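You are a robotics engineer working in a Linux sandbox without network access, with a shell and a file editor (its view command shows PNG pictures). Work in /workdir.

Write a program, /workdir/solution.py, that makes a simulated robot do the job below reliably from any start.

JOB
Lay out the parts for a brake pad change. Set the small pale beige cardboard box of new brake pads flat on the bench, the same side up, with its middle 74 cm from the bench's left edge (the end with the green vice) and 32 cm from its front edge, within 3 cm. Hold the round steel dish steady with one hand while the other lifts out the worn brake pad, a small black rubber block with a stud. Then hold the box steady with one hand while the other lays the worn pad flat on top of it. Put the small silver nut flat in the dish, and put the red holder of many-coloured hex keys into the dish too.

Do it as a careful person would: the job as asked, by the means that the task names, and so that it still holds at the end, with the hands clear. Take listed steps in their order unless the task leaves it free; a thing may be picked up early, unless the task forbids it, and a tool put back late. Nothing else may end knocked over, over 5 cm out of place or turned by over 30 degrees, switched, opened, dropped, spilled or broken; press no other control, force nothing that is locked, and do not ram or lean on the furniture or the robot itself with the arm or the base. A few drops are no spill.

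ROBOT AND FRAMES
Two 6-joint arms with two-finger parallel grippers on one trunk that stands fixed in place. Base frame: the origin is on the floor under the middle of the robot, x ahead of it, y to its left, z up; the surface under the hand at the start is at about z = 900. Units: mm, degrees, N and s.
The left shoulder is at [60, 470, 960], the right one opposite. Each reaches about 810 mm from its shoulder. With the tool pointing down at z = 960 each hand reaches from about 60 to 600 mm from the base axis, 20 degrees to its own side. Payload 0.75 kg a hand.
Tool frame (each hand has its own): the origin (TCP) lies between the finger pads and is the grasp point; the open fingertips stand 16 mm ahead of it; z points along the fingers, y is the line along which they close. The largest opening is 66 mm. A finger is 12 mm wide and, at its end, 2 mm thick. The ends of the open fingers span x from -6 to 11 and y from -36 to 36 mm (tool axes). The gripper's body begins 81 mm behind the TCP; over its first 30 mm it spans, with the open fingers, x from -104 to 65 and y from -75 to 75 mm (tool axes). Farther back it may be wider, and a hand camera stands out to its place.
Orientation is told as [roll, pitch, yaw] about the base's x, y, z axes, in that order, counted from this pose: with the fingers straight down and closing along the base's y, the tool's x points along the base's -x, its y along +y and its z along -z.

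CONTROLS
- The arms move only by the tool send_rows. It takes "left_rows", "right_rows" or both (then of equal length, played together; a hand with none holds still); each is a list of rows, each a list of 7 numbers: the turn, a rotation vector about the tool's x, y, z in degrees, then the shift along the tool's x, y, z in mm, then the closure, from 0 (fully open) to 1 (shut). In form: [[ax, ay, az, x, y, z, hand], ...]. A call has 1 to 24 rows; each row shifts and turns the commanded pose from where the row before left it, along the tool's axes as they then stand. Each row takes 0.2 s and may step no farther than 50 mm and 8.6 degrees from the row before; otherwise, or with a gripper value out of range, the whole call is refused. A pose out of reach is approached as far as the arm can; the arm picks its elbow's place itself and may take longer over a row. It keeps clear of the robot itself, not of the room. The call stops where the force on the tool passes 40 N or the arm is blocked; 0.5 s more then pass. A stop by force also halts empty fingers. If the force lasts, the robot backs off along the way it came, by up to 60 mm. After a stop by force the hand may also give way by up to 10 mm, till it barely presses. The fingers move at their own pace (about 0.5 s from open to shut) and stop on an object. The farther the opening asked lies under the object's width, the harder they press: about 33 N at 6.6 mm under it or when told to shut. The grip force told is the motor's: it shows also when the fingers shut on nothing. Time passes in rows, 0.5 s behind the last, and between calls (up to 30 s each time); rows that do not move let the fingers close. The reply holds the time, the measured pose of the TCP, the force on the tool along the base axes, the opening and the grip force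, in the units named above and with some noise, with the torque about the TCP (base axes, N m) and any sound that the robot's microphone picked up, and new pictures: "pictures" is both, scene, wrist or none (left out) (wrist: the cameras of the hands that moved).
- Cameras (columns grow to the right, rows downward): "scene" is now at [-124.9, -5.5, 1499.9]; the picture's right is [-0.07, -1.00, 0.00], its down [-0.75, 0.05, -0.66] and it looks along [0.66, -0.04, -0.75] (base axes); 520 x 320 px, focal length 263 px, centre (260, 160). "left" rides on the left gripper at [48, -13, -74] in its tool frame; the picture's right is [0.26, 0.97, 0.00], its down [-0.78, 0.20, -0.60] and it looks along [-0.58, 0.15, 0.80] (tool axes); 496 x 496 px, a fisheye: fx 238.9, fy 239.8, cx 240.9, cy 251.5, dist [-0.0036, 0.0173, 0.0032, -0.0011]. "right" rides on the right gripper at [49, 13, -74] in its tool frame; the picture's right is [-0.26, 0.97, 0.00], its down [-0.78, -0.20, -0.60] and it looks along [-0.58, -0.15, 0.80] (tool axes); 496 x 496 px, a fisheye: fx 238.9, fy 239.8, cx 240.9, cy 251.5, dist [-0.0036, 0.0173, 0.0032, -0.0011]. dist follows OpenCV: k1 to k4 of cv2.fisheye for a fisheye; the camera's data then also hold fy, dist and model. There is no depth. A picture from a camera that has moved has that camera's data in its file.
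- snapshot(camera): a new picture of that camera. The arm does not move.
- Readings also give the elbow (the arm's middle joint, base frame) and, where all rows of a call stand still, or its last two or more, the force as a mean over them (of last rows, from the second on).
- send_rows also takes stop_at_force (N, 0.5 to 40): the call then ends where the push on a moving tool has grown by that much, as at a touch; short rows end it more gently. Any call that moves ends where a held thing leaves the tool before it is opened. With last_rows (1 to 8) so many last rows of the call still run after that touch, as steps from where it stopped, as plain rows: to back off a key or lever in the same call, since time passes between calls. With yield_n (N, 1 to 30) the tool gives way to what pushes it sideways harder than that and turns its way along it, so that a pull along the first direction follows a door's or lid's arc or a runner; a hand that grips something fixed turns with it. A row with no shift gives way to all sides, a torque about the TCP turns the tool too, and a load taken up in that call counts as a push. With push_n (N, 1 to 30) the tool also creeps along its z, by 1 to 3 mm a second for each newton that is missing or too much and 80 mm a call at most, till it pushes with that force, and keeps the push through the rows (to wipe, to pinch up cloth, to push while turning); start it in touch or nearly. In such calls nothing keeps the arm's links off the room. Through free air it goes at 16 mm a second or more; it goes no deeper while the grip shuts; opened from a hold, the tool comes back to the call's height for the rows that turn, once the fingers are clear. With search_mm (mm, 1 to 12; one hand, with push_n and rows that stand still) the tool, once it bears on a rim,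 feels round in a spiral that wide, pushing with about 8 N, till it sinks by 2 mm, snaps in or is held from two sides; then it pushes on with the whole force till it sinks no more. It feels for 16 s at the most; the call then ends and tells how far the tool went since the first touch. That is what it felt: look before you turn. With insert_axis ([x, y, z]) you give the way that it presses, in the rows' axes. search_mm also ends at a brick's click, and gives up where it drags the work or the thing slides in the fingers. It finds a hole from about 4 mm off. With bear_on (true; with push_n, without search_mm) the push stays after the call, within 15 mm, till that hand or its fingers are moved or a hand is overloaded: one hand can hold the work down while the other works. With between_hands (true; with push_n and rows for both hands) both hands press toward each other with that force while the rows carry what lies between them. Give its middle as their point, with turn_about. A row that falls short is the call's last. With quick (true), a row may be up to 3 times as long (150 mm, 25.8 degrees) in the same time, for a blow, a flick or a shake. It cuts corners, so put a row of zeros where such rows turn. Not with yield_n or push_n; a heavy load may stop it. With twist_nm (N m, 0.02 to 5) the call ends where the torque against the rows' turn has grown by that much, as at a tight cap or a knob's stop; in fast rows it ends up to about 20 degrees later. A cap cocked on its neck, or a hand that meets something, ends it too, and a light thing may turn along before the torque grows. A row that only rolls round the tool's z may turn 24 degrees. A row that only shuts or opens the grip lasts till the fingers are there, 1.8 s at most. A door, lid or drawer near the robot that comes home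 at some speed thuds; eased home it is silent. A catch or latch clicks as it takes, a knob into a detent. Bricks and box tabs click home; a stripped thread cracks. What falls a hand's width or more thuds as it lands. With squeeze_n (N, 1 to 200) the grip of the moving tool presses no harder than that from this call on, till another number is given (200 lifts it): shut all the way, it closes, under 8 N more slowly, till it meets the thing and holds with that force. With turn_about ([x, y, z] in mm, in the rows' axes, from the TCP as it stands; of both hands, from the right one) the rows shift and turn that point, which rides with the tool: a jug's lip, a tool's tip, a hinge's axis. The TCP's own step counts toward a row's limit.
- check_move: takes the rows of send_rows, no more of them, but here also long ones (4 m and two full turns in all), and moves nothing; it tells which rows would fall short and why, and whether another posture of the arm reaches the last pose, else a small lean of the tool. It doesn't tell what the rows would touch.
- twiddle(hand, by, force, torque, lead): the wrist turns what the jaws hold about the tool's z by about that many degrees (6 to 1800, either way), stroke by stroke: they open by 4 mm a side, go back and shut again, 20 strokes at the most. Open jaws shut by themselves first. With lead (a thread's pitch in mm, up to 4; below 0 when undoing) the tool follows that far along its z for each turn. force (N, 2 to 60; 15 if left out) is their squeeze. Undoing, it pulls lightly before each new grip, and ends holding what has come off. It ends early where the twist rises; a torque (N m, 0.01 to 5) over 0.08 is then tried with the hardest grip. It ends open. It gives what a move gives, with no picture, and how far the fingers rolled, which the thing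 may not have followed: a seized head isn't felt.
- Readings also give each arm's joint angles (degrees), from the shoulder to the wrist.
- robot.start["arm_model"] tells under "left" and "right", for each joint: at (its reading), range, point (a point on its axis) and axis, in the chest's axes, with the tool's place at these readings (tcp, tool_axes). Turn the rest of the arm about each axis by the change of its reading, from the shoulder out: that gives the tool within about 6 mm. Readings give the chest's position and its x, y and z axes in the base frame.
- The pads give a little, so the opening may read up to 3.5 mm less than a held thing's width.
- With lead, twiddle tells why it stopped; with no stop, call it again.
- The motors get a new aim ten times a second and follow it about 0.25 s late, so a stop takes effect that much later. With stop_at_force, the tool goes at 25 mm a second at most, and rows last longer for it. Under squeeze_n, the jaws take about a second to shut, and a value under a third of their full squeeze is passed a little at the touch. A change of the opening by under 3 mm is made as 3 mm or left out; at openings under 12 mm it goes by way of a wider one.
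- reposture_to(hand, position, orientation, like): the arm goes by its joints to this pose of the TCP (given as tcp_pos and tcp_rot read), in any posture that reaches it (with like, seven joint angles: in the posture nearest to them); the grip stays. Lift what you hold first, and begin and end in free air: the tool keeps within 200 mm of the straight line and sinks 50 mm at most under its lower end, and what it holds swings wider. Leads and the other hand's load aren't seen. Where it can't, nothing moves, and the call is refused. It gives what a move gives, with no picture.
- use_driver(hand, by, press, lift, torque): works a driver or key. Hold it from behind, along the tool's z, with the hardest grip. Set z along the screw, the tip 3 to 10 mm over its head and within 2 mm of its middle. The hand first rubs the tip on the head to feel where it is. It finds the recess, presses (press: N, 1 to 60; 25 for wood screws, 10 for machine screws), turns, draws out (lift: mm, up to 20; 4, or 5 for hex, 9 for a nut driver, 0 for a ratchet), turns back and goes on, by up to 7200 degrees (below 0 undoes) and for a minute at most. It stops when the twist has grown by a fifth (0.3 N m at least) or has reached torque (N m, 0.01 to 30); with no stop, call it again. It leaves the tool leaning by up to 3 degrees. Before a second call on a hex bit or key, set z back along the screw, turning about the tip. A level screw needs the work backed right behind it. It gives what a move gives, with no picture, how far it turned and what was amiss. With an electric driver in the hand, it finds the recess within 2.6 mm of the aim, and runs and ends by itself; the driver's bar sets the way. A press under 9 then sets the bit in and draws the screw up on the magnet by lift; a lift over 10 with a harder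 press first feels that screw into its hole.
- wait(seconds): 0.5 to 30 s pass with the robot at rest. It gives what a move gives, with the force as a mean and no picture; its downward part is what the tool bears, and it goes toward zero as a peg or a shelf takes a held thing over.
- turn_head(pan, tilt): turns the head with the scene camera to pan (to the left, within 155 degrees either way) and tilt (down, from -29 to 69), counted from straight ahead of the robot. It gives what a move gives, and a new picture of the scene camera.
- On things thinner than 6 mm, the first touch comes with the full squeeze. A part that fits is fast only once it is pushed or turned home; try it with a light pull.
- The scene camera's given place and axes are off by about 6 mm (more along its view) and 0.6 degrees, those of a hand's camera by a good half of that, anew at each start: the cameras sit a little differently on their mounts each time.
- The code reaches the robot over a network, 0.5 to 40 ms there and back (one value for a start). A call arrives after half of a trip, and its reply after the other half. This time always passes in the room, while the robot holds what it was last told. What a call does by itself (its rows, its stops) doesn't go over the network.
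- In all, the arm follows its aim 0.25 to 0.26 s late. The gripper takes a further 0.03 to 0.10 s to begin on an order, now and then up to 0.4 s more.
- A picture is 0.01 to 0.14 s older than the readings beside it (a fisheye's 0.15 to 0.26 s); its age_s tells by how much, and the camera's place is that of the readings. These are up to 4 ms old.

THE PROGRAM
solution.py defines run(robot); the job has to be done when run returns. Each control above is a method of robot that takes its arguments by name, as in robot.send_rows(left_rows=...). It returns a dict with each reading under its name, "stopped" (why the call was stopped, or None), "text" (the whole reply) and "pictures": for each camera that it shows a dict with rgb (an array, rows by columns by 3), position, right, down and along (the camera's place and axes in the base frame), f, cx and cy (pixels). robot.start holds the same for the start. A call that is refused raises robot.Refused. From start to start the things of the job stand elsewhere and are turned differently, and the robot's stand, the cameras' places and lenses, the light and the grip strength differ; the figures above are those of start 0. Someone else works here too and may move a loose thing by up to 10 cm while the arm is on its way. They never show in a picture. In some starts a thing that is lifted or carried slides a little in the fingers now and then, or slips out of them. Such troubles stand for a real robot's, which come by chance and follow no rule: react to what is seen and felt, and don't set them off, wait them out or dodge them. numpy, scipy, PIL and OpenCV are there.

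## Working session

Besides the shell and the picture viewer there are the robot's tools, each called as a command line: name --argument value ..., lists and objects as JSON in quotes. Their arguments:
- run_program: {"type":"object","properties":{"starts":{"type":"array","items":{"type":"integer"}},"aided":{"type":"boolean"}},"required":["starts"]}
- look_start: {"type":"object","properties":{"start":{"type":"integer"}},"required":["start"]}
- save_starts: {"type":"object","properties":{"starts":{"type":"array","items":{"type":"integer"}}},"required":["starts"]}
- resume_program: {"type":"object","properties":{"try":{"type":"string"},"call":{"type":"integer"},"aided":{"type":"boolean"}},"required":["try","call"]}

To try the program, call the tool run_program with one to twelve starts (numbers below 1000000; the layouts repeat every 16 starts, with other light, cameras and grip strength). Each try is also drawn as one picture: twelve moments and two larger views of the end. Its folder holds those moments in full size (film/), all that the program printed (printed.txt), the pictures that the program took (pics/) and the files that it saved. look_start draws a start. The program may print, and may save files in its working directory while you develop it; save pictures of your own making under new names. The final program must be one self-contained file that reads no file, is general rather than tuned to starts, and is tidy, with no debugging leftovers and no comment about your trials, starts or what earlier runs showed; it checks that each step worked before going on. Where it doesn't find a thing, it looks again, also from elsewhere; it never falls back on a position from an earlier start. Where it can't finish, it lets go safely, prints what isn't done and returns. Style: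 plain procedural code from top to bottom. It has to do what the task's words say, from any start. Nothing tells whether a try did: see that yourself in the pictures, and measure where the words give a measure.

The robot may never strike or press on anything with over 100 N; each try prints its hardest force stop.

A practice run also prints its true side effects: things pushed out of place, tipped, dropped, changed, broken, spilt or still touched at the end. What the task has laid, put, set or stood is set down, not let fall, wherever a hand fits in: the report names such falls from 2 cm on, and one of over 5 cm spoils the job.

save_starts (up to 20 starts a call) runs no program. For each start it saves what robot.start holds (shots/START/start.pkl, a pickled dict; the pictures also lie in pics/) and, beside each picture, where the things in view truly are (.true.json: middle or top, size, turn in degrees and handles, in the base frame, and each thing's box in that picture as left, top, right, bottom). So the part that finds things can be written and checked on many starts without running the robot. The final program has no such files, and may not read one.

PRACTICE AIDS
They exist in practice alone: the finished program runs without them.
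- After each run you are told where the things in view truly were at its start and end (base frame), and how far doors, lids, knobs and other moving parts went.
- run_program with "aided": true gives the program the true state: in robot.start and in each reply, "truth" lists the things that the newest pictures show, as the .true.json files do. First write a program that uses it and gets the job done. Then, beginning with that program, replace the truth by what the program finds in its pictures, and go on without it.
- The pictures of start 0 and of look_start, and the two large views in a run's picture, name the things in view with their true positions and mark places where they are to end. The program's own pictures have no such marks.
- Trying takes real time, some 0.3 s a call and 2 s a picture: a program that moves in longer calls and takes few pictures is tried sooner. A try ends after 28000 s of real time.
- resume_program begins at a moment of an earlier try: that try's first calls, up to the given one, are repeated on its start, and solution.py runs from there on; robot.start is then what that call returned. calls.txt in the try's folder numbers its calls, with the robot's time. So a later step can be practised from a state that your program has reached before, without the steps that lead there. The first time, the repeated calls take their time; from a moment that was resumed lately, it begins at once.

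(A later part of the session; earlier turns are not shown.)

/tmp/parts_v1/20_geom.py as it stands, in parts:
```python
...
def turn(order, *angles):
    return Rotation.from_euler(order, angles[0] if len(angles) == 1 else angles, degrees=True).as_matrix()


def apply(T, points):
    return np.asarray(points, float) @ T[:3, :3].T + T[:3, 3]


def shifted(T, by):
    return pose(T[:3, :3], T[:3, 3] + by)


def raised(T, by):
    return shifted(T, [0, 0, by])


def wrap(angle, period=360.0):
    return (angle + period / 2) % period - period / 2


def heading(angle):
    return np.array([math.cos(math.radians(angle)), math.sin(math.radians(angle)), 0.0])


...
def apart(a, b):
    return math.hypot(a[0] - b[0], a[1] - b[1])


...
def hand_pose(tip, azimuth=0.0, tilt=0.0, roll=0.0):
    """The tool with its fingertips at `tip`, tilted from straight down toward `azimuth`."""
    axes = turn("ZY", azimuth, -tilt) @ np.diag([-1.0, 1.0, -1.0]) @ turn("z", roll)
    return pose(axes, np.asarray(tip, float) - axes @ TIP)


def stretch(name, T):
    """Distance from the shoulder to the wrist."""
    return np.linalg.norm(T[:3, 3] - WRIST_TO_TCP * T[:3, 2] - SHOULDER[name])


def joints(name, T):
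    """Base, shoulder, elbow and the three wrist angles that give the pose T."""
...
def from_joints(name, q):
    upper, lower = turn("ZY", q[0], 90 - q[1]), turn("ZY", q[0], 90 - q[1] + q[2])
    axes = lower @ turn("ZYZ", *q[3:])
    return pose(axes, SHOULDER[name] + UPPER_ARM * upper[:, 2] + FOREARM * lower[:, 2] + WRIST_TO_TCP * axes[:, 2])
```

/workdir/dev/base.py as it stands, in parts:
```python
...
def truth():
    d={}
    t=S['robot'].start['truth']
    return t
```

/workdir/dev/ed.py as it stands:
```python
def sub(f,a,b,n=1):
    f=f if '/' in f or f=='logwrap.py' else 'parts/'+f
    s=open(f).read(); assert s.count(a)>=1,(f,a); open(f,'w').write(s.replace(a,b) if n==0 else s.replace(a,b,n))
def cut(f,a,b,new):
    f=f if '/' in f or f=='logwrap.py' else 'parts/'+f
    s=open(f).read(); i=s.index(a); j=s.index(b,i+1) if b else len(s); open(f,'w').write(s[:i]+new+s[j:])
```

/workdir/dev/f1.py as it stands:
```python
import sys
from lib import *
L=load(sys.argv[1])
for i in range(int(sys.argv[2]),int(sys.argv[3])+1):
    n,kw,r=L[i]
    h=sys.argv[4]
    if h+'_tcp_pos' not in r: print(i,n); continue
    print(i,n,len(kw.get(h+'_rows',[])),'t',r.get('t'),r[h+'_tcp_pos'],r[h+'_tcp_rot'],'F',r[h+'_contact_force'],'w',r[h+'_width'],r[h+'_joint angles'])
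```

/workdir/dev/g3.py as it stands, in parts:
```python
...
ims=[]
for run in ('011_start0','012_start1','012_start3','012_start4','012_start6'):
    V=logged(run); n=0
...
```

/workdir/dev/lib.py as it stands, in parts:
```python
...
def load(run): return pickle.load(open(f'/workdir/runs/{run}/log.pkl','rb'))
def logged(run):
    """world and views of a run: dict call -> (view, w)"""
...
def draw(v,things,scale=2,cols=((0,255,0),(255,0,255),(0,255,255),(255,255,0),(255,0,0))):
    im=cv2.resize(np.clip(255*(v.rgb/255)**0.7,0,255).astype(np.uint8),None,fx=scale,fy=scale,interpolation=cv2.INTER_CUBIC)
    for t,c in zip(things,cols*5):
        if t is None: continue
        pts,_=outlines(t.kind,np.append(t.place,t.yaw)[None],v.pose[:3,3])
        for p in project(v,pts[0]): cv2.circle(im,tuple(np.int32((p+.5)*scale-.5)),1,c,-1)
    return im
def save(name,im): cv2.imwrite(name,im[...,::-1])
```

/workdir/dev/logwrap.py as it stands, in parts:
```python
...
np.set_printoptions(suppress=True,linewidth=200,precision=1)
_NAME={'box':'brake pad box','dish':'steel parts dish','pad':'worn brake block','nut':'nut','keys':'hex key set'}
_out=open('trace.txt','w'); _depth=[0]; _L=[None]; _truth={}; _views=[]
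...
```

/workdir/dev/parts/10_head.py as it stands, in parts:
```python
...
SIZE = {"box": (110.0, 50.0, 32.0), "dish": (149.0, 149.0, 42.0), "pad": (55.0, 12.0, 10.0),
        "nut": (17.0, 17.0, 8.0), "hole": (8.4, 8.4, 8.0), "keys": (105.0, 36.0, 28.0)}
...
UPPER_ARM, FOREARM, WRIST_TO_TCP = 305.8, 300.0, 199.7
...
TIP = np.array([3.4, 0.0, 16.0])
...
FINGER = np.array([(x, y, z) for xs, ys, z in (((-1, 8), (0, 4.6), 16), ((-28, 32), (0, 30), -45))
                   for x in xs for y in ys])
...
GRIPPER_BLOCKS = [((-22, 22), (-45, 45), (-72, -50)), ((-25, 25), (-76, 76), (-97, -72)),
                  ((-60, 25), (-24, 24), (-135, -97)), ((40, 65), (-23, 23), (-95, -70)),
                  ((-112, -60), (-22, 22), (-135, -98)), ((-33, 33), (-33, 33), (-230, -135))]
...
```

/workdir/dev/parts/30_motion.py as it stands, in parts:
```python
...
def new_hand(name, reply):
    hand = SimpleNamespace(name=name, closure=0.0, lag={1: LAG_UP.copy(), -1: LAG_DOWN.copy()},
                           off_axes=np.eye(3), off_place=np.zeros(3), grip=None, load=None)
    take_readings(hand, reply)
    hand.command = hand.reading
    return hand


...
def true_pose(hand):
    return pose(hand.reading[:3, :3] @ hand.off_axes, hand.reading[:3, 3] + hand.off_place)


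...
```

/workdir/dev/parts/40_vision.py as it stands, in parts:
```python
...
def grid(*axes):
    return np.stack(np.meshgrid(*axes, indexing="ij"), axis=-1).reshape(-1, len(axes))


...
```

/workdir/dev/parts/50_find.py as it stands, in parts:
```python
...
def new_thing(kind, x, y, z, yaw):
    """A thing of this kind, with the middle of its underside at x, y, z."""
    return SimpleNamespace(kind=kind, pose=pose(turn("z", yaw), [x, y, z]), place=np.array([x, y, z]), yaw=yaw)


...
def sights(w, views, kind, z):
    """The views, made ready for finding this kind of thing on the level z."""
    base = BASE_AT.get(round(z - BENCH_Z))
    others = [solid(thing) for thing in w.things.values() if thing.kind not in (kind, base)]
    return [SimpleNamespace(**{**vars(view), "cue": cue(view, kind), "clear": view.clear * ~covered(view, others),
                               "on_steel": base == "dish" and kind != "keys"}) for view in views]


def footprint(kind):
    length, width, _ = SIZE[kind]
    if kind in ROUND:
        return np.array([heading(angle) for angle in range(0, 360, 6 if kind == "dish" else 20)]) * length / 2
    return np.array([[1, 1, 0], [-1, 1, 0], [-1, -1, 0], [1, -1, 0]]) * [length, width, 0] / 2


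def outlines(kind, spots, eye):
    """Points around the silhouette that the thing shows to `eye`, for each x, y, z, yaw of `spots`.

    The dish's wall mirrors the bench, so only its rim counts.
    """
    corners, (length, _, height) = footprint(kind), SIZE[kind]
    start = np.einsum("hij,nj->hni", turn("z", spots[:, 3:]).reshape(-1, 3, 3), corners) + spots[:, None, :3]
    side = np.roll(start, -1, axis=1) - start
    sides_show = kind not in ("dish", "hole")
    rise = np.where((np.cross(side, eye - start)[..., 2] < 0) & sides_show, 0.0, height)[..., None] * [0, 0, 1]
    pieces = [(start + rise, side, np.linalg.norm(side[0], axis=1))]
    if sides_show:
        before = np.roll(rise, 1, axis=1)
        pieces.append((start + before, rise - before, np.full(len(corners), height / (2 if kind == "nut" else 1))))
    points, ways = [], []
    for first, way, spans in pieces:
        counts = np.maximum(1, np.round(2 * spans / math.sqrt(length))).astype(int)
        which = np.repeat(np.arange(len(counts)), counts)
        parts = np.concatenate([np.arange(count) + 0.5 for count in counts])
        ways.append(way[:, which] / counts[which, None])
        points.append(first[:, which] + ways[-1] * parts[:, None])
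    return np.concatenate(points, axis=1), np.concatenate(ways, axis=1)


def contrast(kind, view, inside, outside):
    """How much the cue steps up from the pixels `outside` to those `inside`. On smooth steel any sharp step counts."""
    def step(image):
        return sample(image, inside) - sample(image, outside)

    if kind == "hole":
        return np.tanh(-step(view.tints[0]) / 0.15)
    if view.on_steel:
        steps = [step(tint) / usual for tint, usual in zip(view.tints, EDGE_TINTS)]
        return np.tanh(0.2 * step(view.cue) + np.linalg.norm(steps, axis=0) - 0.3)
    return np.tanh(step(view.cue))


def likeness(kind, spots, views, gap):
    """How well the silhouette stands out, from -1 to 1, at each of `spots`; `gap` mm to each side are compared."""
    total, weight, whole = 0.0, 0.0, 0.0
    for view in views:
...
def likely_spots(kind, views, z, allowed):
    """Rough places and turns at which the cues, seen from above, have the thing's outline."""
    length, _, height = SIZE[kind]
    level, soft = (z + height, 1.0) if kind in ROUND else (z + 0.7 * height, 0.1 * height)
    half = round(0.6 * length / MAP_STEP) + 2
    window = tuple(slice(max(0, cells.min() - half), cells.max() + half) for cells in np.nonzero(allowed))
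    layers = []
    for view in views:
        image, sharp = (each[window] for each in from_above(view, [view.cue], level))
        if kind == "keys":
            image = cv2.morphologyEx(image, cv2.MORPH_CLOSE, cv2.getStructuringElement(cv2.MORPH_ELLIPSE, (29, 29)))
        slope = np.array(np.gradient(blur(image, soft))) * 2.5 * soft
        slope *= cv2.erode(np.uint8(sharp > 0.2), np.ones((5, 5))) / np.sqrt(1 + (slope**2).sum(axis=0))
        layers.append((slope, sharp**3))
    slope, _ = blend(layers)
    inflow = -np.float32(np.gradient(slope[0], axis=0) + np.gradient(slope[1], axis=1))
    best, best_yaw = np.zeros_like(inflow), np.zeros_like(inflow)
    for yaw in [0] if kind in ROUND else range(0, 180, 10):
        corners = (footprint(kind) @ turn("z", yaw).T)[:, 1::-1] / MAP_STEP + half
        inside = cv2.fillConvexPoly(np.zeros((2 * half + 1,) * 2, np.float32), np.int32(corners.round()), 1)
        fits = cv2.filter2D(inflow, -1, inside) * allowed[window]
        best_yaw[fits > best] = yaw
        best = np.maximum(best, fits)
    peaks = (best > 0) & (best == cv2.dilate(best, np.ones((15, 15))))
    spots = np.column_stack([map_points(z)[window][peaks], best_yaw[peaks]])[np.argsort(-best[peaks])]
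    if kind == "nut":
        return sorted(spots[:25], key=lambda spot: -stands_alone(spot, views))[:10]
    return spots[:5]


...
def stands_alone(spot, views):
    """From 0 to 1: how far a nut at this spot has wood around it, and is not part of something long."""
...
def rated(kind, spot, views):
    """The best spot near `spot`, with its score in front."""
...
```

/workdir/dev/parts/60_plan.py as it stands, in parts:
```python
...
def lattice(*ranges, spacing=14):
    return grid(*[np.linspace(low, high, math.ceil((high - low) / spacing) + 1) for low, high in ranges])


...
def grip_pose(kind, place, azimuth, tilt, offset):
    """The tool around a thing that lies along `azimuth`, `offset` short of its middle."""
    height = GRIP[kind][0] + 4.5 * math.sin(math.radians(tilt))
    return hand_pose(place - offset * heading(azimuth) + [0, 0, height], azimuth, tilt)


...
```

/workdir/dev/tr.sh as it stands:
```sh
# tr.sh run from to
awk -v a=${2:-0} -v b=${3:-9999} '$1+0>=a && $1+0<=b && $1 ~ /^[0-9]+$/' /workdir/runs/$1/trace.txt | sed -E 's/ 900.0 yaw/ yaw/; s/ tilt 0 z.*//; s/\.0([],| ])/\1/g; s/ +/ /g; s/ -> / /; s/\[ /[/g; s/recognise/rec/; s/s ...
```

View /tmp/m.png

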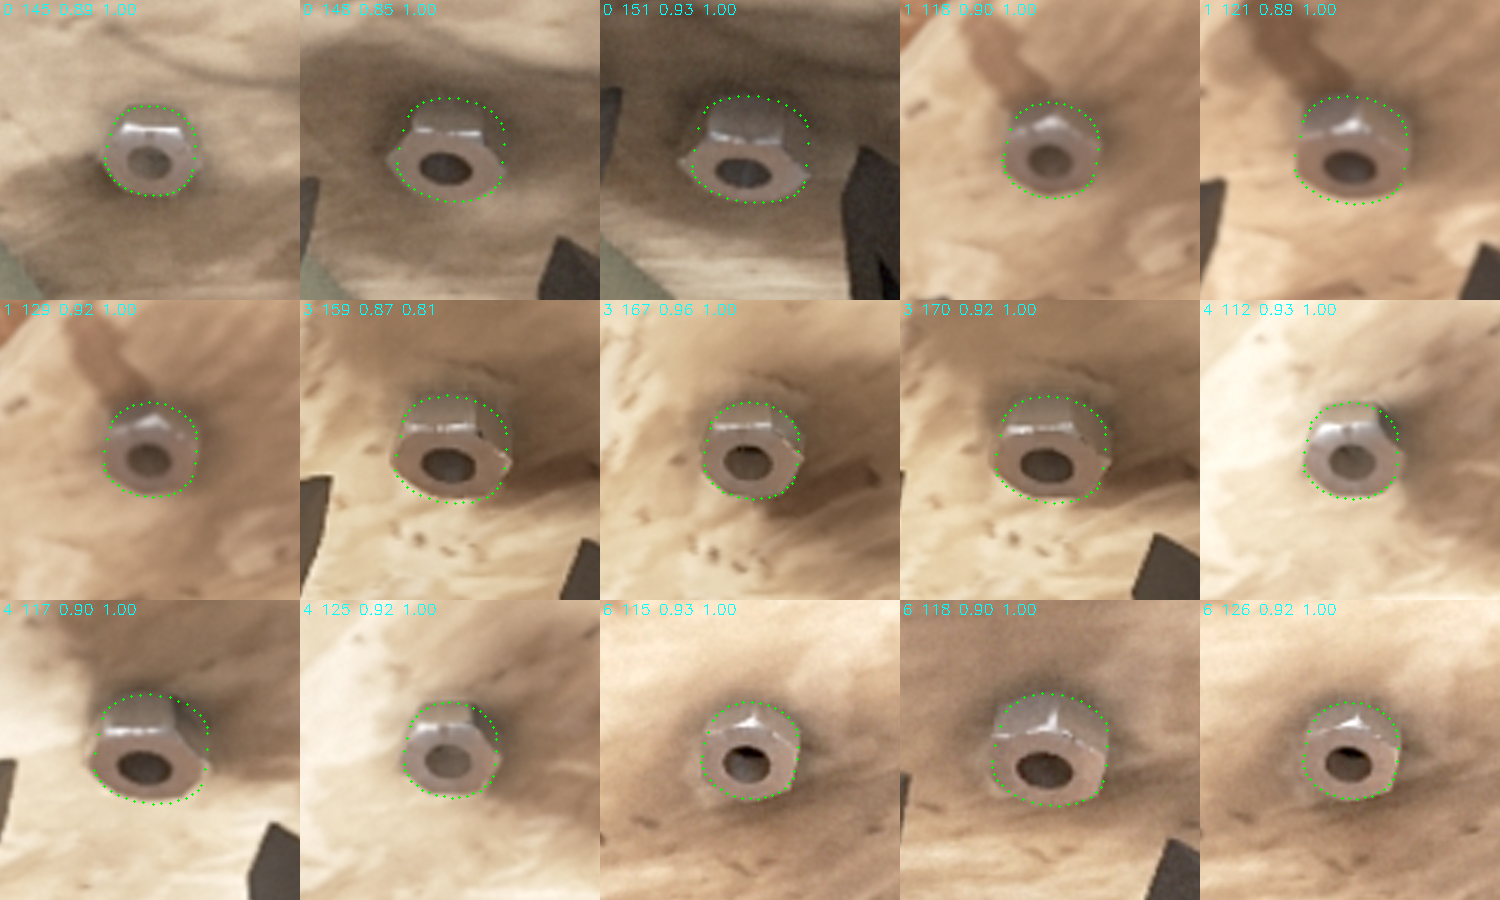

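```bash
cd /workdir/dev; sh tr.sh 012_start2 66 137 | sed -n '1,200p' | grep -v "^ 1[01][0-9]" ; python3 f1.py 012_start2 119 126 right | cut -c1-150;  python3 - <<'E'
import pickle
L=pickle.load(open('/workdir/runs/012_start2/log.pkl','rb'))
last=None
for i,(n,kw,r) in enumerate(L):
    s=[(t['centre'],t['yaw'],t['tilt']) for t in r.get('truth') or [] if t['name'] in('worn brake block','steel parts dish')]
    if s and s!=last and 60<i<125: print(i,s)
    last=s or last
E
```

```text
 66 open left 66: 65.9 force 0.1 
 67 relocate box
 69 look left off [-2.1 -2.2 -2.2] [-0.5 0.8 -0.8] tip [556. 49.9 963.5] 
 69 rec 0.97 box 552.8 53.4 yaw 100.9 | true [554, 54] yaw -79.0
 69 lies_right ('box', True) 
 69 plan_grip pad right cost 27.7 [419.9 -37.1 916.7] az 90 tilt 29 tw 90 offset 17 
 69 plan_hold dish left cost 37.9 [418.8 49.8 931. ] az -90 tilt 20 tw -0 offset 
 69 close_in dish
 71 open left 34: 33.7 force 0 
 73 look left off [1.4 0.7 -1.3] [-0.8 -0.3 -0.8] tip [422. 49.9 993.4] 
 73 rec 0.69 dish 419.1 -19.5 yaw -0 | true [420, -20] yaw -90.0
 74 settle 1 calls miss [0.5 0.2 -0.9] stretch 540 
 76 look left off [1.2 0.7 -1.2] [-0.7 -0.1 -0.6] tip [419.3 49.9 954.8] 
 76 rec 0.79 dish 419.5 -19.4 yaw 0 | true [420, -20] yaw -90.0
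 77 settle 1 calls miss [0.1 -0.2 -0.7] stretch 532 
 79 look left NL off [1.2 0.7 -1.2] [-0.7 -0.1 -0.6] tip [419.5 49.6 932.9] 
 79 rec 0.91 dish 420.1 -19.6 yaw 0 | true [420, -20] yaw -90.0
 80 drive touch miss [0.1 0.2 0.8] F [0.4, -0.4, 4.8] 
 81 open left 0: 4.1 force 8.5 
 81 plan_grip pad right cost 27.8 [419.9 -37.1 916.7] az 90 tilt 29 tw 90 offset 17 
 81 close_in pad
 83 open right 30: 30 force 0 
 85 look right off [0.1 0.9 4. ] [0.4 -2. 1.4] tip [423. -38.6 967.1] 
 85 rec 0.59 no pad 420 -20.1 914 yaw 89.9 | true [396, -16] yaw -84.0
 85 find pad [98. 98. 98.] pad 385.5 -13.3 914 yaw 95.4 | true [396, -16] yaw -84.0
 86 close_in False 
 86 plan_grip pad right cost 75.5 [387.2 -30.2 917.5] az 95 tilt 41 tw -265 offset 17 
 86 close_in pad
 89 look right NL off [0.1 0.9 4. ] [0.4 -2. 1.4] tip [379.4 -29.7 970.9] 
 89 rec 0.98 pad 384 -12.6 914 yaw 95.5 | true [395, -16] yaw -84 tilt 1 z [914, 925] 
 92 settle 3 calls miss [0. -0.3 -3. ] stretch 476 
 94 look right NL off [0.1 0.9 4. ] [0.4 -2. 1.4] tip [385.7 -29.7 935.4] 
 94 rec 0.99 pad 383.7 -14.3 914 yaw 96.3 | true [395, -16] yaw -84 tilt 1 z [914, 925] 
 99 settle 5 calls miss [0.2 2.1 3.4] stretch 472 
 121 carry True width 10.7 tip [574.4 -10.2 938.4] 
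 123 look right off [-3. -1.3 5.4] [-0.9 -1.1 1.4] tip [570.5 -12.1 940. ] 
 129 settle 6 calls miss [23. -25.7 -2.8] stretch 575 
 135 settle 6 calls miss [22.2 -22.6 -1.6] stretch 575 
 136 drive touch miss [20.1 -23.9 5.1] F [32.8, 10.7, 2.6] 
 136 set_down True 
 136 let_go right pad
 137 open right 28: 28.1 force 0.4 
119 send_rows 0 t 238.2 [502.7, -95.0, 928.5] [-1.2, -38.7, 53.0] F [-4.3, -2.7, 1.0] w 10.7 [37.3, 25.6, 0.0, 88.0, 17.5, 29.7, -27.7]
120 send_rows 24 t 244.4 [592.4, -32.4, 942.2] [-0.1, -36.9, 51.3] F [30.7, 22.7, 1.8] w 10.7 [37.0, 51.7, 0.0, 37.8, 10.4, 54.9, -17.6]
121 send_rows 12 t 247.3 [568.9, -16.3, 949.0] [-2.5, -37.2, 49.2] F [35.7, 12.6, 2.2] w 10.7 [41.0, 47.5, 0.0, 44.6, 3.2, 50.8, -8.6]
122 wait 0 t 248.3 [568.5, -16.0, 949.2] [-2.5, -37.2, 49.2] F [35.2, 11.4, 2.5] w 10.7 [41.0, 47.4, 0.0, 44.7, 3.2, 50.8, -8.6]
123 snapshot
124 send_rows 10 t 251.2 [570.5, -12.3, 949.6] [-1.7, -38.9, 47.7] F [17.4, -7.3, -2.7] w 11.1 [41.2, 47.2, 0.0, 45.6, 3.2, 48.4, -7.2]
125 send_rows 10 t 253.7 [571.8, -6.0, 960.8] [-2.9, -41.1, 49.8] F [10.3, -14.9, -4.3] w 11.1 [41.4, 46.9, 0.0, 45.1, 3.6, 47.0, -8.8]
126 send_rows 9 t 256.1 [567.9, -6.4, 949.3] [-2.2, -39.6, 48.8] F [11.5, -11.3, 6.6] w 11.1 [41.7, 47.3, 0.0, 45.8, 3.2, 47.4, -7.7]
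81 [([417.0, -20.0, 921.0], -93.0, 0), ([426.0, -20.0, 919.0], -93.0, 0)]
82 [([416.0, -20.0, 921.0], -93.0, 0), ([396.0, -16.0, 919.0], -84.0, 0)]
86 [([416.0, -20.0, 921.0], -93.0, 1), ([395.0, -16.0, 919.0], -84.0, 1)]
95 [([416.0, -20.0, 921.0], -93.0, 0), ([395.0, -16.0, 919.0], -84.0, 0)]
99 [([416.0, -20.0, 921.0], -93.0, 1), ([395.0, -16.0, 919.0], -84.0, 1)]
100 [([416.0, -21.0, 922.0], -93.0, 1), ([395.0, -17.0, 919.0], -84.0, 1)]
103 [([416.0, -21.0, 922.0], -93.0, 1), ([395.0, -17.0, 919.0], -85.0, 2)]
104 [([416.0, -20.0, 921.0], -93.0, 0), ([452.0, -140.0, 922.0], -116.0, 1)]
105 [([416.0, -20.0, 921.0], -93.0, 0), ([524.0, -88.0, 917.0], -129.0, 1)]
107 [([416.0, -20.0, 921.0], -93.0, 0), ([524.0, -87.0, 917.0], -129.0, 1)]
112 [([416.0, -20.0, 921.0], -93.0, 0), ([525.0, -86.0, 917.0], -129.0, 1)]
116 [([416.0, -20.0, 921.0], -93.0, 0), ([524.0, -86.0, 917.0], -129.0, 1)]
119 [([416.0, -20.0, 921.0], -93.0, 0), ([524.0, -86.0, 916.0], -129.0, 1)]
120 [([416.0, -20.0, 921.0], -93.0, 0), ([612.0, -23.0, 928.0], -129.0, 6)]
121 [([416.0, -20.0, 921.0], -93.0, 0), ([589.0, -9.0, 935.0], -134.0, 6)]
122 [([416.0, -20.0, 921.0], -93.0, 0), ([589.0, -8.0, 935.0], -134.0, 6)]
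124 [([416.0, -20.0, 921.0], -93.0, 0), ([592.0, -5.0, 937.0], -135.0, 4)]
```

View /workdir/runs/012_start2/film.png

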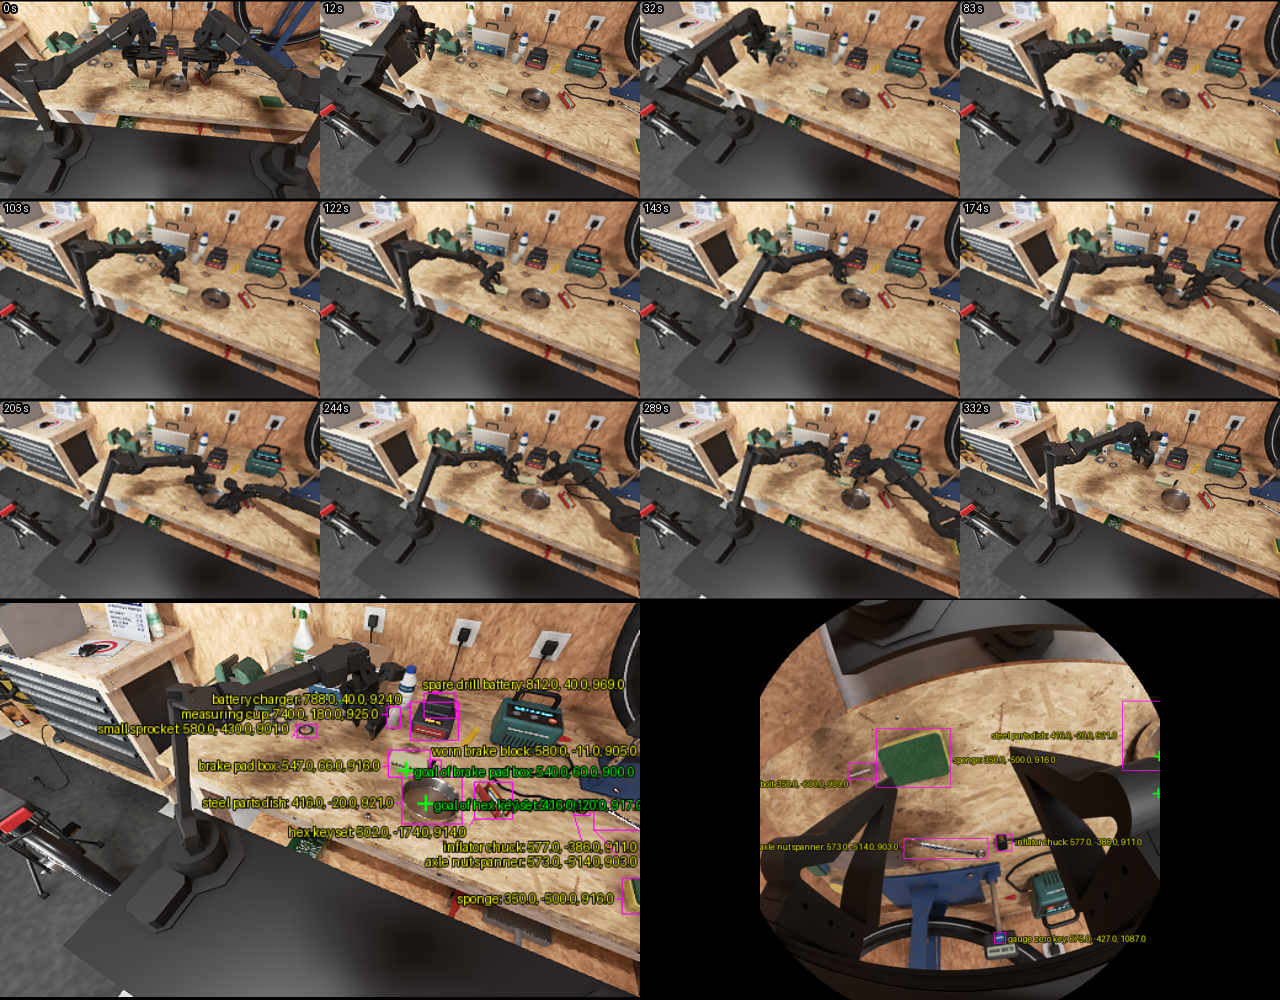

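```bash
cd /workdir/dev; cat > g4.py <<'E'
from lib import *
def dense(op):
    finger = np.concatenate([FINGER[:4] + part * (FINGER[4:] - FINGER[:4]) for part in np.linspace(0, 1, 20)])+[0,op/2,0]
    return np.concatenate([finger, finger * [1, -1, 1], *[lattice(*b,spacing=5) for b in GRIPPER_BLOCKS]])
A=dense(34); B=dense(30); d=np.array([420,-20,900.])
for rt in (29,35):
  for lt in (20,25):
    for side,roll in ((90,90),(90,-90),(110,90),(110,-90),(130,90),(130,-90),(160,90),(160,-90),(180,90)):
        T=hand_pose(d+69*heading(side)+[0,0,31],side+180,lt,roll); tree=cKDTree(apply(T,A))
        W=grip_pose('pad',d+[0,0,14],90,rt,17)
        print(rt,lt,side,roll,[round(tree.query(apply(raised(W,l),B))[0].min()) for l in (0,25,50,70)],[round(tree.query(apply(shifted(W,[0,-l*.55,l]),B))[0].min()) for l in (0,25,50,70)],joints('left',T)[3:].round(),round(stretch('left',T)))
E
python3 g4.py; sh tr.sh 012_start4 175 215
```

```text
29 20 90 90 [12, 34, 47, 45] [12, 40, 69, 84] [-16.  66. 140.] 527
29 20 90 -90 [12, 34, 47, 45] [12, 40, 69, 84] [-16.  67. -39.] 532
29 20 110 90 [9, 30, 37, 34] [9, 37, 64, 72] [ -8.  57. 114.] 502
29 20 110 -90 [9, 30, 41, 37] [9, 37, 65, 75] [ -9.  58. -65.] 505
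29 20 130 90 [8, 28, 23, 21] [8, 34, 50, 59] [ 2. 55. 84.] 497
29 20 130 -90 [8, 28, 29, 25] [8, 34, 55, 63] [  2.  55. -95.] 497
29 20 160 90 [10, 11, 5, 3] [10, 21, 31, 39] [15. 65. 42.] 527
29 20 160 -90 [10, 12, 12, 8] [10, 23, 38, 45] [  15.   65. -137.] 523
29 20 180 90 [3, 5, 2, 1] [3, 3, 11, 13] [19. 79. 21.] 566
29 25 90 90 [20, 37, 57, 55] [20, 46, 74, 93] [-21.  61. 145.] 513
29 25 90 -90 [20, 37, 57, 55] [20, 46, 74, 93] [-21.  61. -35.] 518
29 25 110 90 [15, 34, 45, 43] [15, 41, 69, 82] [-12.  50. 117.] 485
29 25 110 -90 [15, 34, 49, 46] [15, 41, 69, 84] [-12.  50. -62.] 487
29 25 130 90 [14, 33, 30, 29] [14, 39, 57, 67] [ 3. 47. 83.] 479
29 25 130 -90 [14, 33, 35, 33] [14, 39, 62, 71] [  3.  47. -96.] 478
29 25 160 90 [18, 17, 9, 6] [18, 26, 34, 43] [20. 60. 38.] 513
29 25 160 -90 [19, 18, 14, 11] [19, 28, 40, 49] [  20.   59. -142.] 509
29 25 180 90 [4, 6, 2, 1] [4, 8, 19, 23] [24. 76. 18.] 558
35 20 90 90 [28, 45, 54, 50] [28, 54, 81, 88] [-16.  66. 140.] 527
35 20 90 -90 [28, 45, 54, 50] [28, 54, 81, 88] [-16.  67. -39.] 532
35 20 110 90 [22, 41, 43, 39] [22, 49, 70, 77] [ -8.  57. 114.] 502
35 20 110 -90 [22, 41, 47, 42] [22, 49, 73, 79] [ -9.  58. -65.] 505
35 20 130 90 [19, 37, 30, 26] [19, 44, 57, 64] [ 2. 55. 84.] 497
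35 20 130 -90 [19, 37, 35, 30] [19, 44, 61, 68] [  2.  55. -95.] 497
35 20 160 90 [16, 16, 12, 6] [16, 27, 38, 44] [15. 65. 42.] 527
35 20 160 -90 [16, 17, 19, 13] [16, 29, 41, 50] [  15.   65. -137.] 523
35 20 180 90 [3, 5, 3, 1] [3, 8, 11, 13] [19. 79. 21.] 566
35 25 90 90 [37, 51, 64, 60] [37, 61, 88, 98] [-21.  61. 145.] 513
35 25 90 -90 [37, 51, 64, 60] [37, 61, 88, 98] [-21.  61. -35.] 518
35 25 110 90 [31, 46, 52, 48] [31, 55, 79, 86] [-12.  50. 117.] 485
35 25 110 -90 [31, 46, 55, 51] [31, 55, 82, 88] [-12.  50. -62.] 487
35 25 130 90 [27, 43, 37, 34] [27, 50, 64, 72] [ 3. 47. 83.] 479
35 25 130 -90 [27, 43, 42, 38] [27, 50, 69, 76] [  3.  47. -96.] 478
35 25 160 90 [24, 21, 15, 11] [24, 32, 41, 48] [20. 60. 38.] 513
35 25 160 -90 [26, 22, 20, 16] [26, 34, 46, 54] [  20.   59. -142.] 509
35 25 180 90 [7, 9, 4, 2] [7, 12, 21, 22] [24. 76. 18.] 558
 175 drive touch miss [1.5 0. 5.7] F [-7.8, -12.3, 4.3] 
 175 set_down True 
 175 let_go right keys
 176 open right 52: 52.5 force 0 
 177 relocate keys
 178 open right 66: 66 force 0.1 
 180 look right off [-1.6 -1.6 2.1] [-1.6 0.5 5.3] tip [413. -23.7 981.6] 
 180 rec 0.77 keys 436.8 -16.5 914 yaw 15 | true [417, -20] yaw -165.0
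 180 lies_right ('keys', False) 
 180 plan_grip keys right cost 12.3 [429. -18.5 924.5] az 15 tilt 20 tw 15 offset 8 
 180 close_in keys
 182 open right 58: 58 force 0 
 184 look right off [-1.4 -1.4 2.2] [-1.6 0.5 5.1] tip [428. -18.5 1006.6] 
 184 rec 0.73 keys 434.5 -17.2 914 yaw 15.1 | true [417, -20] yaw -165.0
 187 settle 3 calls miss [1.2 0.2 -0.6] stretch 562 
 189 look right off [-1.7 -1.6 2.4] [-1.6 0.6 5.2] tip [427.8 -19.5 955.6] 
 189 rec 0.78 keys 435.9 -17 914 yaw 15 | true [417, -20] yaw -165.0
 191 settle 2 calls miss [-0.2 0.1 -0.6] stretch 554 
 193 look right NL off [-1.7 -1.6 2.4] [-1.6 0.6 5.2] tip [427.9 -18.7 927.2] 
 193 rec 0.72 keys 437.2 -16 914 yaw 16.3 | true [417, -20] yaw -165.0
 194 drive touch miss [-0.4 -1. -1.5] F [0.2, 2.3, 6.3] 
 195 open right 0: 35.5 force 32.8 
 195 set_down keys
 195 carry [411.6 -24.3 924.5] az 15 tilt 20 tw 15
 196 carry True width 35.5 tip [412.1 -26.4 963.4] 
 198 look right off [-1.7 -1.4 2.2] [-1.6 0.4 5.3] tip [412. -26.2 963.3] 
 199 settle 1 calls miss [0.2 -0.5 0.6] stretch 550 
 200 settle 1 calls miss [1.3 0.8 2.4] stretch 543 
 201 drive touch miss [3.5 3.4 12. ] F [9.7, 13.2, 20.3] 
 201 set_down True 
 201 let_go right keys
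 202 open right 52: 52.5 force 0.1 
 203 relocate keys
 204 open right 66: 66 force 0.1 
 206 look right off [-1.6 -1.7 2.2] [-1.7 0.4 5.3] tip [411. -21.5 979.9] 
 206 rec 0.54 no keys 419.4 -20.5 914 yaw 15.4 | true [405, -21] yaw -165 tilt 16 z [914, 970] 
 206 find keys [33. 27. 20.] None 
 206 search keys
 209 look right off [-1.3 -1.9 3.1] [-1.8 0. 5.2] tip [331.4 -42.5 1041.7] 
 209 find keys [55. 31. 30.] keys 416.9 -19.6 914 yaw 15.4 | true [405, -21] yaw -165 tilt 16 z [914, 970] (4s)
 209 lies_right ('keys', True) 
```

```bash
cd /workdir/dev; cat > g5.py <<'E'
from lib import *
import sys
ims=[]
for run in ('011_start0','012_start4','012_start5'):
    V=logged(run); n=0
    for c,(v,w,h) in V.items():
        t=w.things.get('keys'); q=w.truth.get('hex key set')
        if not t or h.load or not q: continue
        tip=apply(true_pose(h),TIP)
        if apart(tip,t.place)>25 : continue
        if run=='012_start4' and c>185: continue
        r=sights(w,[v],'keys',t.place[2]); s=rated('keys',np.append(t.place,t.yaw),r)
        im=draw(v,[new_thing('keys',*s[1:])],1)[:300,50:425].copy()
        cv2.putText(im,'%s %d %.2f %s'%(run[9:],c,s[0],np.round(np.array(s[1:3])-q['centre'][:2])),(2,290),0,.5,(0,255,255)); ims.append(im)
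ims=ims[:12]
while len(ims)%4: ims.append(0*ims[0])
save('/tmp/m.png',np.vstack([np.hstack(ims[i:i+4]) for i in range(0,len(ims),4)]))
E
python3 g5.py
```

```text
(no output)
```

View /tmp/m.png

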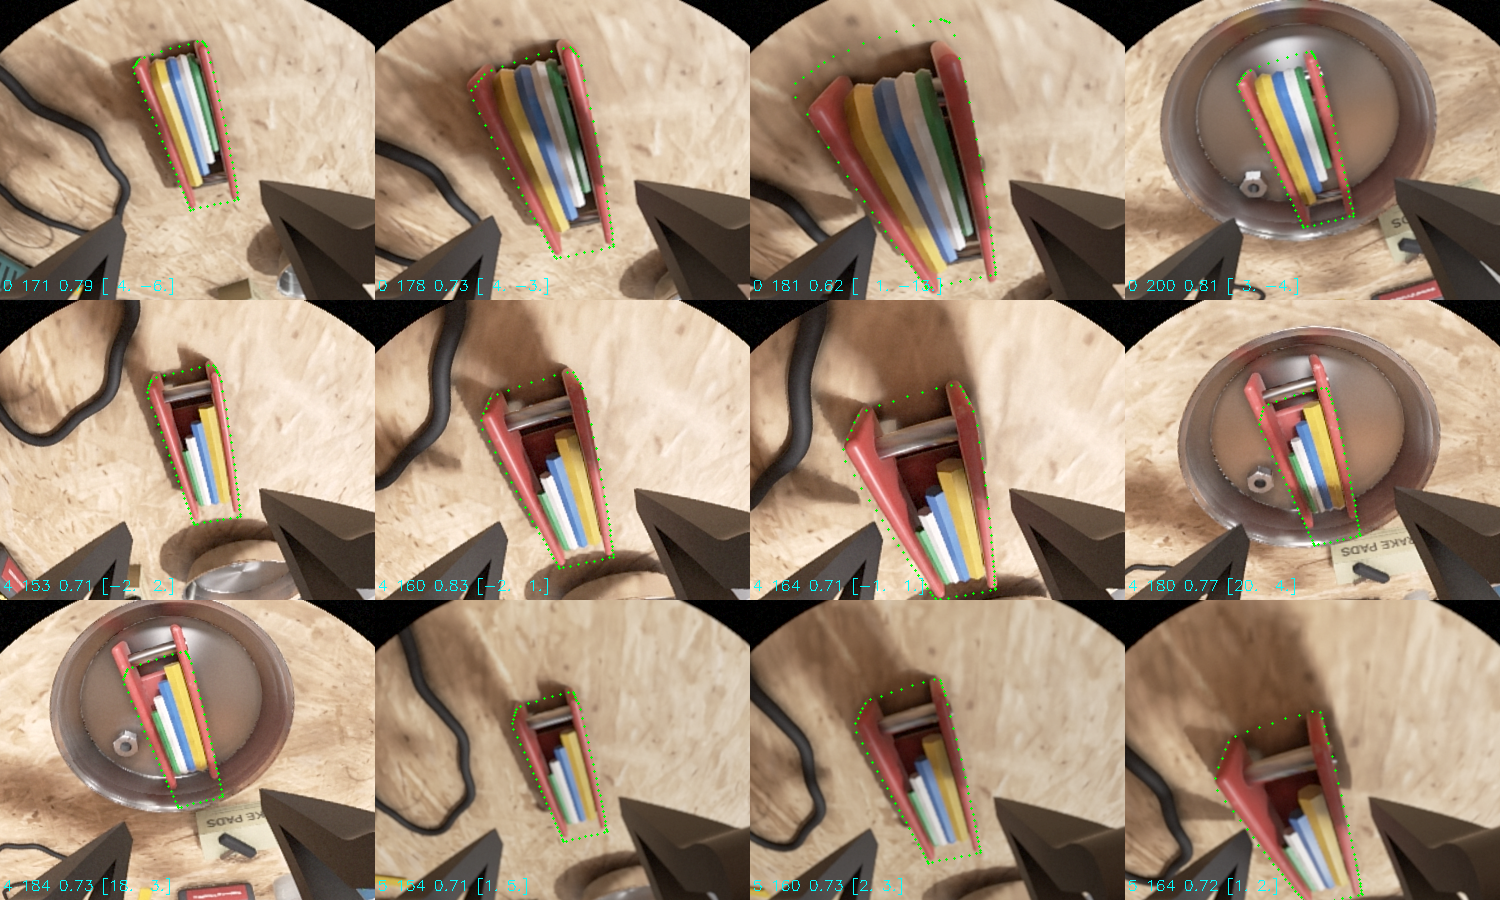

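```bash
cd /workdir/dev; cat > h1.py <<'E'
from lib import *
import sys
D=[]
for ri,f in enumerate(sorted(sum([glob.glob('/workdir/runs/%s*/moves.pkl'%a) for a in sys.argv[1:]],[]))):
    for m in pickle.load(open(f,'rb')):
        if not m['ok'] or m['touch'] or np.linalg.norm(m['miss'])>18: continue
        qs=np.array([m['q0']]+m['path']); q=m['q']
        for j in range(6):
            d=wrap(np.diff(qs[:,j])); run=0
            for x in d[::-1]:
                if run and np.sign(x)!=np.sign(run) and abs(x)>0.05: break
                run+=x
            if abs(run)>1.2 and (len(d)>1 and abs(run)>2 or abs(wrap(q[j]-m['q0'][j]))>0.6):
                T=from_joints(m['hand'],q); reach=UPPER_ARM*math.cos(math.radians(q[1]))+FOREARM*math.cos(math.radians(q[1]-q[2]))
                D.append((ri*2+(m['hand']=='left'),j,np.sign(run),wrap(m['c']-q)[j],reach-450,{'box':1,'keys':1}.get(m['load'],0),len(m['path'])>1,m['lag'][int(np.sign(run))][j]))
D=np.array(D)
for j in range(6):
  for s in (1,-1):
    d=D[(D[:,1]==j)&(D[:,2]==s)]; A=np.c_[np.ones(len(d)),d[:,4]/100,d[:,5],d[:,6]]
    c=np.linalg.lstsq(A,d[:,3],rcond=None)[0]; r=d[:,3]-A@c
    per=[r[d[:,0]==k].mean() for k in set(d[:,0])]; r2=r-np.array([r[d[:,0]==k].mean() for k in d[:,0]])
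    print(j,s,len(d),'const,reach/100,load,long',c,'sd %.2f between %.2f within %.2f | now %.2f'%(r.std(),np.std(per),r2.std(),np.sqrt(((d[:,3]-d[:,7])**2).mean())))
E
python3 h1.py 011 012
```

```text
0 1 93 const,reach/100,load,long [ 0.13  0.36 -0.13 -0.06] sd 0.40 between 0.25 within 0.31 | now 0.47
0 -1 76 const,reach/100,load,long [-0.2  -0.42  0.39  0.04] sd 0.43 between 0.27 within 0.35 | now 0.61
1 1 104 const,reach/100,load,long [1.45 0.48 0.39 0.15] sd 0.25 between 0.12 within 0.22 | now 0.69
1 -1 204 const,reach/100,load,long [-0.51  0.16 -0.14  0.11] sd 0.33 between 0.18 within 0.29 | now 0.35
2 1 229 const,reach/100,load,long [ 0.37  0.12 -0.15 -0.01] sd 0.34 between 0.13 within 0.32 | now 0.42
2 -1 142 const,reach/100,load,long [-0.17  0.24 -0.54 -0.22] sd 0.55 between 0.29 within 0.49 | now 0.56
3 1 92 const,reach/100,load,long [ 0.    0.22 -0.06  0.08] sd 0.47 between 0.31 within 0.32 | now 0.48
3 -1 125 const,reach/100,load,long [ 0.04 -0.13 -0.25 -0.04] sd 0.39 between 0.37 within 0.33 | now 0.37
4 1 141 const,reach/100,load,long [ 0.04 -0.12  0.2   0.02] sd 0.36 between 0.15 within 0.33 | now 0.39
4 -1 226 const,reach/100,load,long [-0.43 -0.11  0.2   0.01] sd 0.29 between 0.10 within 0.27 | now 0.34
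5 1 174 const,reach/100,load,long [0.07 0.14 0.07 0.03] sd 0.44 between 0.22 within 0.39 | now 0.43
5 -1 137 const,reach/100,load,long [-0.01 -0.19 -0.05 -0.01] sd 0.44 between 0.24 within 0.36 | now 0.49
```

```bash
cd /workdir/dev; python3 - <<'E'
from ed import *
# ---- keys model
cut('50_find.py','def outlines','def contrast','''def outlines(kind, spots, eye):
    """Points around the silhouette that the thing shows to `eye`, for each x, y, z, yaw of `spots`.

    The dish's wall mirrors the bench, so only its rim counts.
    """
    corners, (length, _, height) = footprint(kind), SIZE[kind]
    axes = turn("z", spots[:, 3:]).reshape(-1, 3, 3)
    start = np.einsum("hij,nj->hni", axes, corners * [0.82 if kind == "keys" else 1, 1, 1]) + spots[:, None, :3]
    side = np.roll(start, -1, axis=1) - start
    sides_show = kind not in ("dish", "hole")
    rise = np.where((np.cross(side, eye - start)[..., 2] < 0) & sides_show, 0.0, height)[..., None] * [0, 0, 1]
    pieces = [(start + rise, side, np.linalg.norm(side[0], axis=1))]
    if kind == "keys":
        pieces = [(pieces[0][0][:, ::2], side[:, ::2], pieces[0][2][::2]), cheek_ends(spots, axes, eye)]
    elif sides_show:
        before = np.roll(rise, 1, axis=1)
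        pieces.append((start + before, rise - before, np.full(len(corners), height / (2 if kind == "nut" else 1))))
    points, ways = [], []
    for first, way, spans in pieces:
        counts = np.maximum(1, np.round(2 * spans / math.sqrt(length))).astype(int)
        which = np.repeat(np.arange(len(counts)), counts)
        parts = np.concatenate([np.arange(count) + 0.5 for count in counts])
        ways.append(way[:, which] / counts[which, None])
        points.append(first[:, which] + ways[-1] * parts[:, None])
    return np.concatenate(points, axis=1), np.concatenate(ways, axis=1)


def cheek_ends(spots, axes, eye):
    """The key holder is open between its two cheeks: pieces of outline across their round ends."""
    length, width, height = SIZE["keys"]
    ends, sides = grid([1, -1], [1, -1]).T[..., None]
    along, across, up = axes[:, None, :, 0], axes[:, None, :, 1], np.array([0, 0, 1])
    hubs = spots[:, None, :3] + ends * along * (length - height) / 2 + sides * across * (width / 2 - 2.2) + up * height / 2
    ahead, above = ((eye - hubs) * along).sum(axis=-1, keepdims=True), (eye - hubs)[..., 2:]
    grazed = np.arctan2(above, ahead) - ends * np.arccos(np.minimum(1, height / 2 / np.hypot(ahead, above)))
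    way = ends * across * 20
    return hubs + height / 2 * (np.cos(grazed) * along + np.sin(grazed) * up) - way / 2, way, np.ones(4)


''')
sub('50_find.py','''    if kind == "nut":
        score *= abs(score) if views[0].on_steel else stands_alone(spot, views)''','''    if views[0].on_steel:
        score *= abs(score)
    elif kind == "nut":
        score *= stands_alone(spot, views)''')
E
python3 g5.py; cat > h2.py <<'E'
from lib import *
import sys
NAME={'box':'brake pad box','pad':'worn brake block','nut':'nut','keys':'hex key set'}
for f in sorted(sum([glob.glob('/workdir/runs/%s*/moves.pkl'%a) for a in sys.argv[1:]],[])):
    L=pickle.load(open(f.replace('moves','log'),'rb')); out=[]; last=None
    for m in pickle.load(open(f,'rb')):
        if not m['load']: continue
        r=L[m['call']][2]; t=[t for t in r.get('truth') or [] if t['name']==NAME[m['load']]]
        if not t: continue
        H=new_hand(m['hand'],r); p=apply(np.linalg.inv(H.reading),t[0]['centre'])
        if last!=m['load']: out.append([m['load']]); p0=p; last=m['load']; pl=p
        if np.linalg.norm(p-pl)>3.5 or t[0]['tilt']>4 and m['load']!='pad': out[-1].append('%d:%s t%d'%(m['call'],(p-p0).round().astype(int),t[0]['tilt'])); pl=p
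    print(f.split('/')[3],' | '.join(' '.join(o[:7]) for o in out))
E
python3 h2.py 011 012
```

```text
011_start0 box 66:[-5  0 -4] t1 | pad 133:[ 0  3 -2] t9 | nut | keys
012_start1 box | pad 95:[ 2 -3  2] t7
012_start2 box 60:[-28  11 -41] t1 | pad
012_start3 box | pad 139:[-1  5 -3] t15
012_start4 box | pad | nut | keys 196:[13  1 -9] t0 200:[ 12   1 -12] t13 201:[ 11   0 -12] t16
012_start5 box | pad | nut | keys
012_start6 box | pad 98:[ 1 -3  1] t11
```

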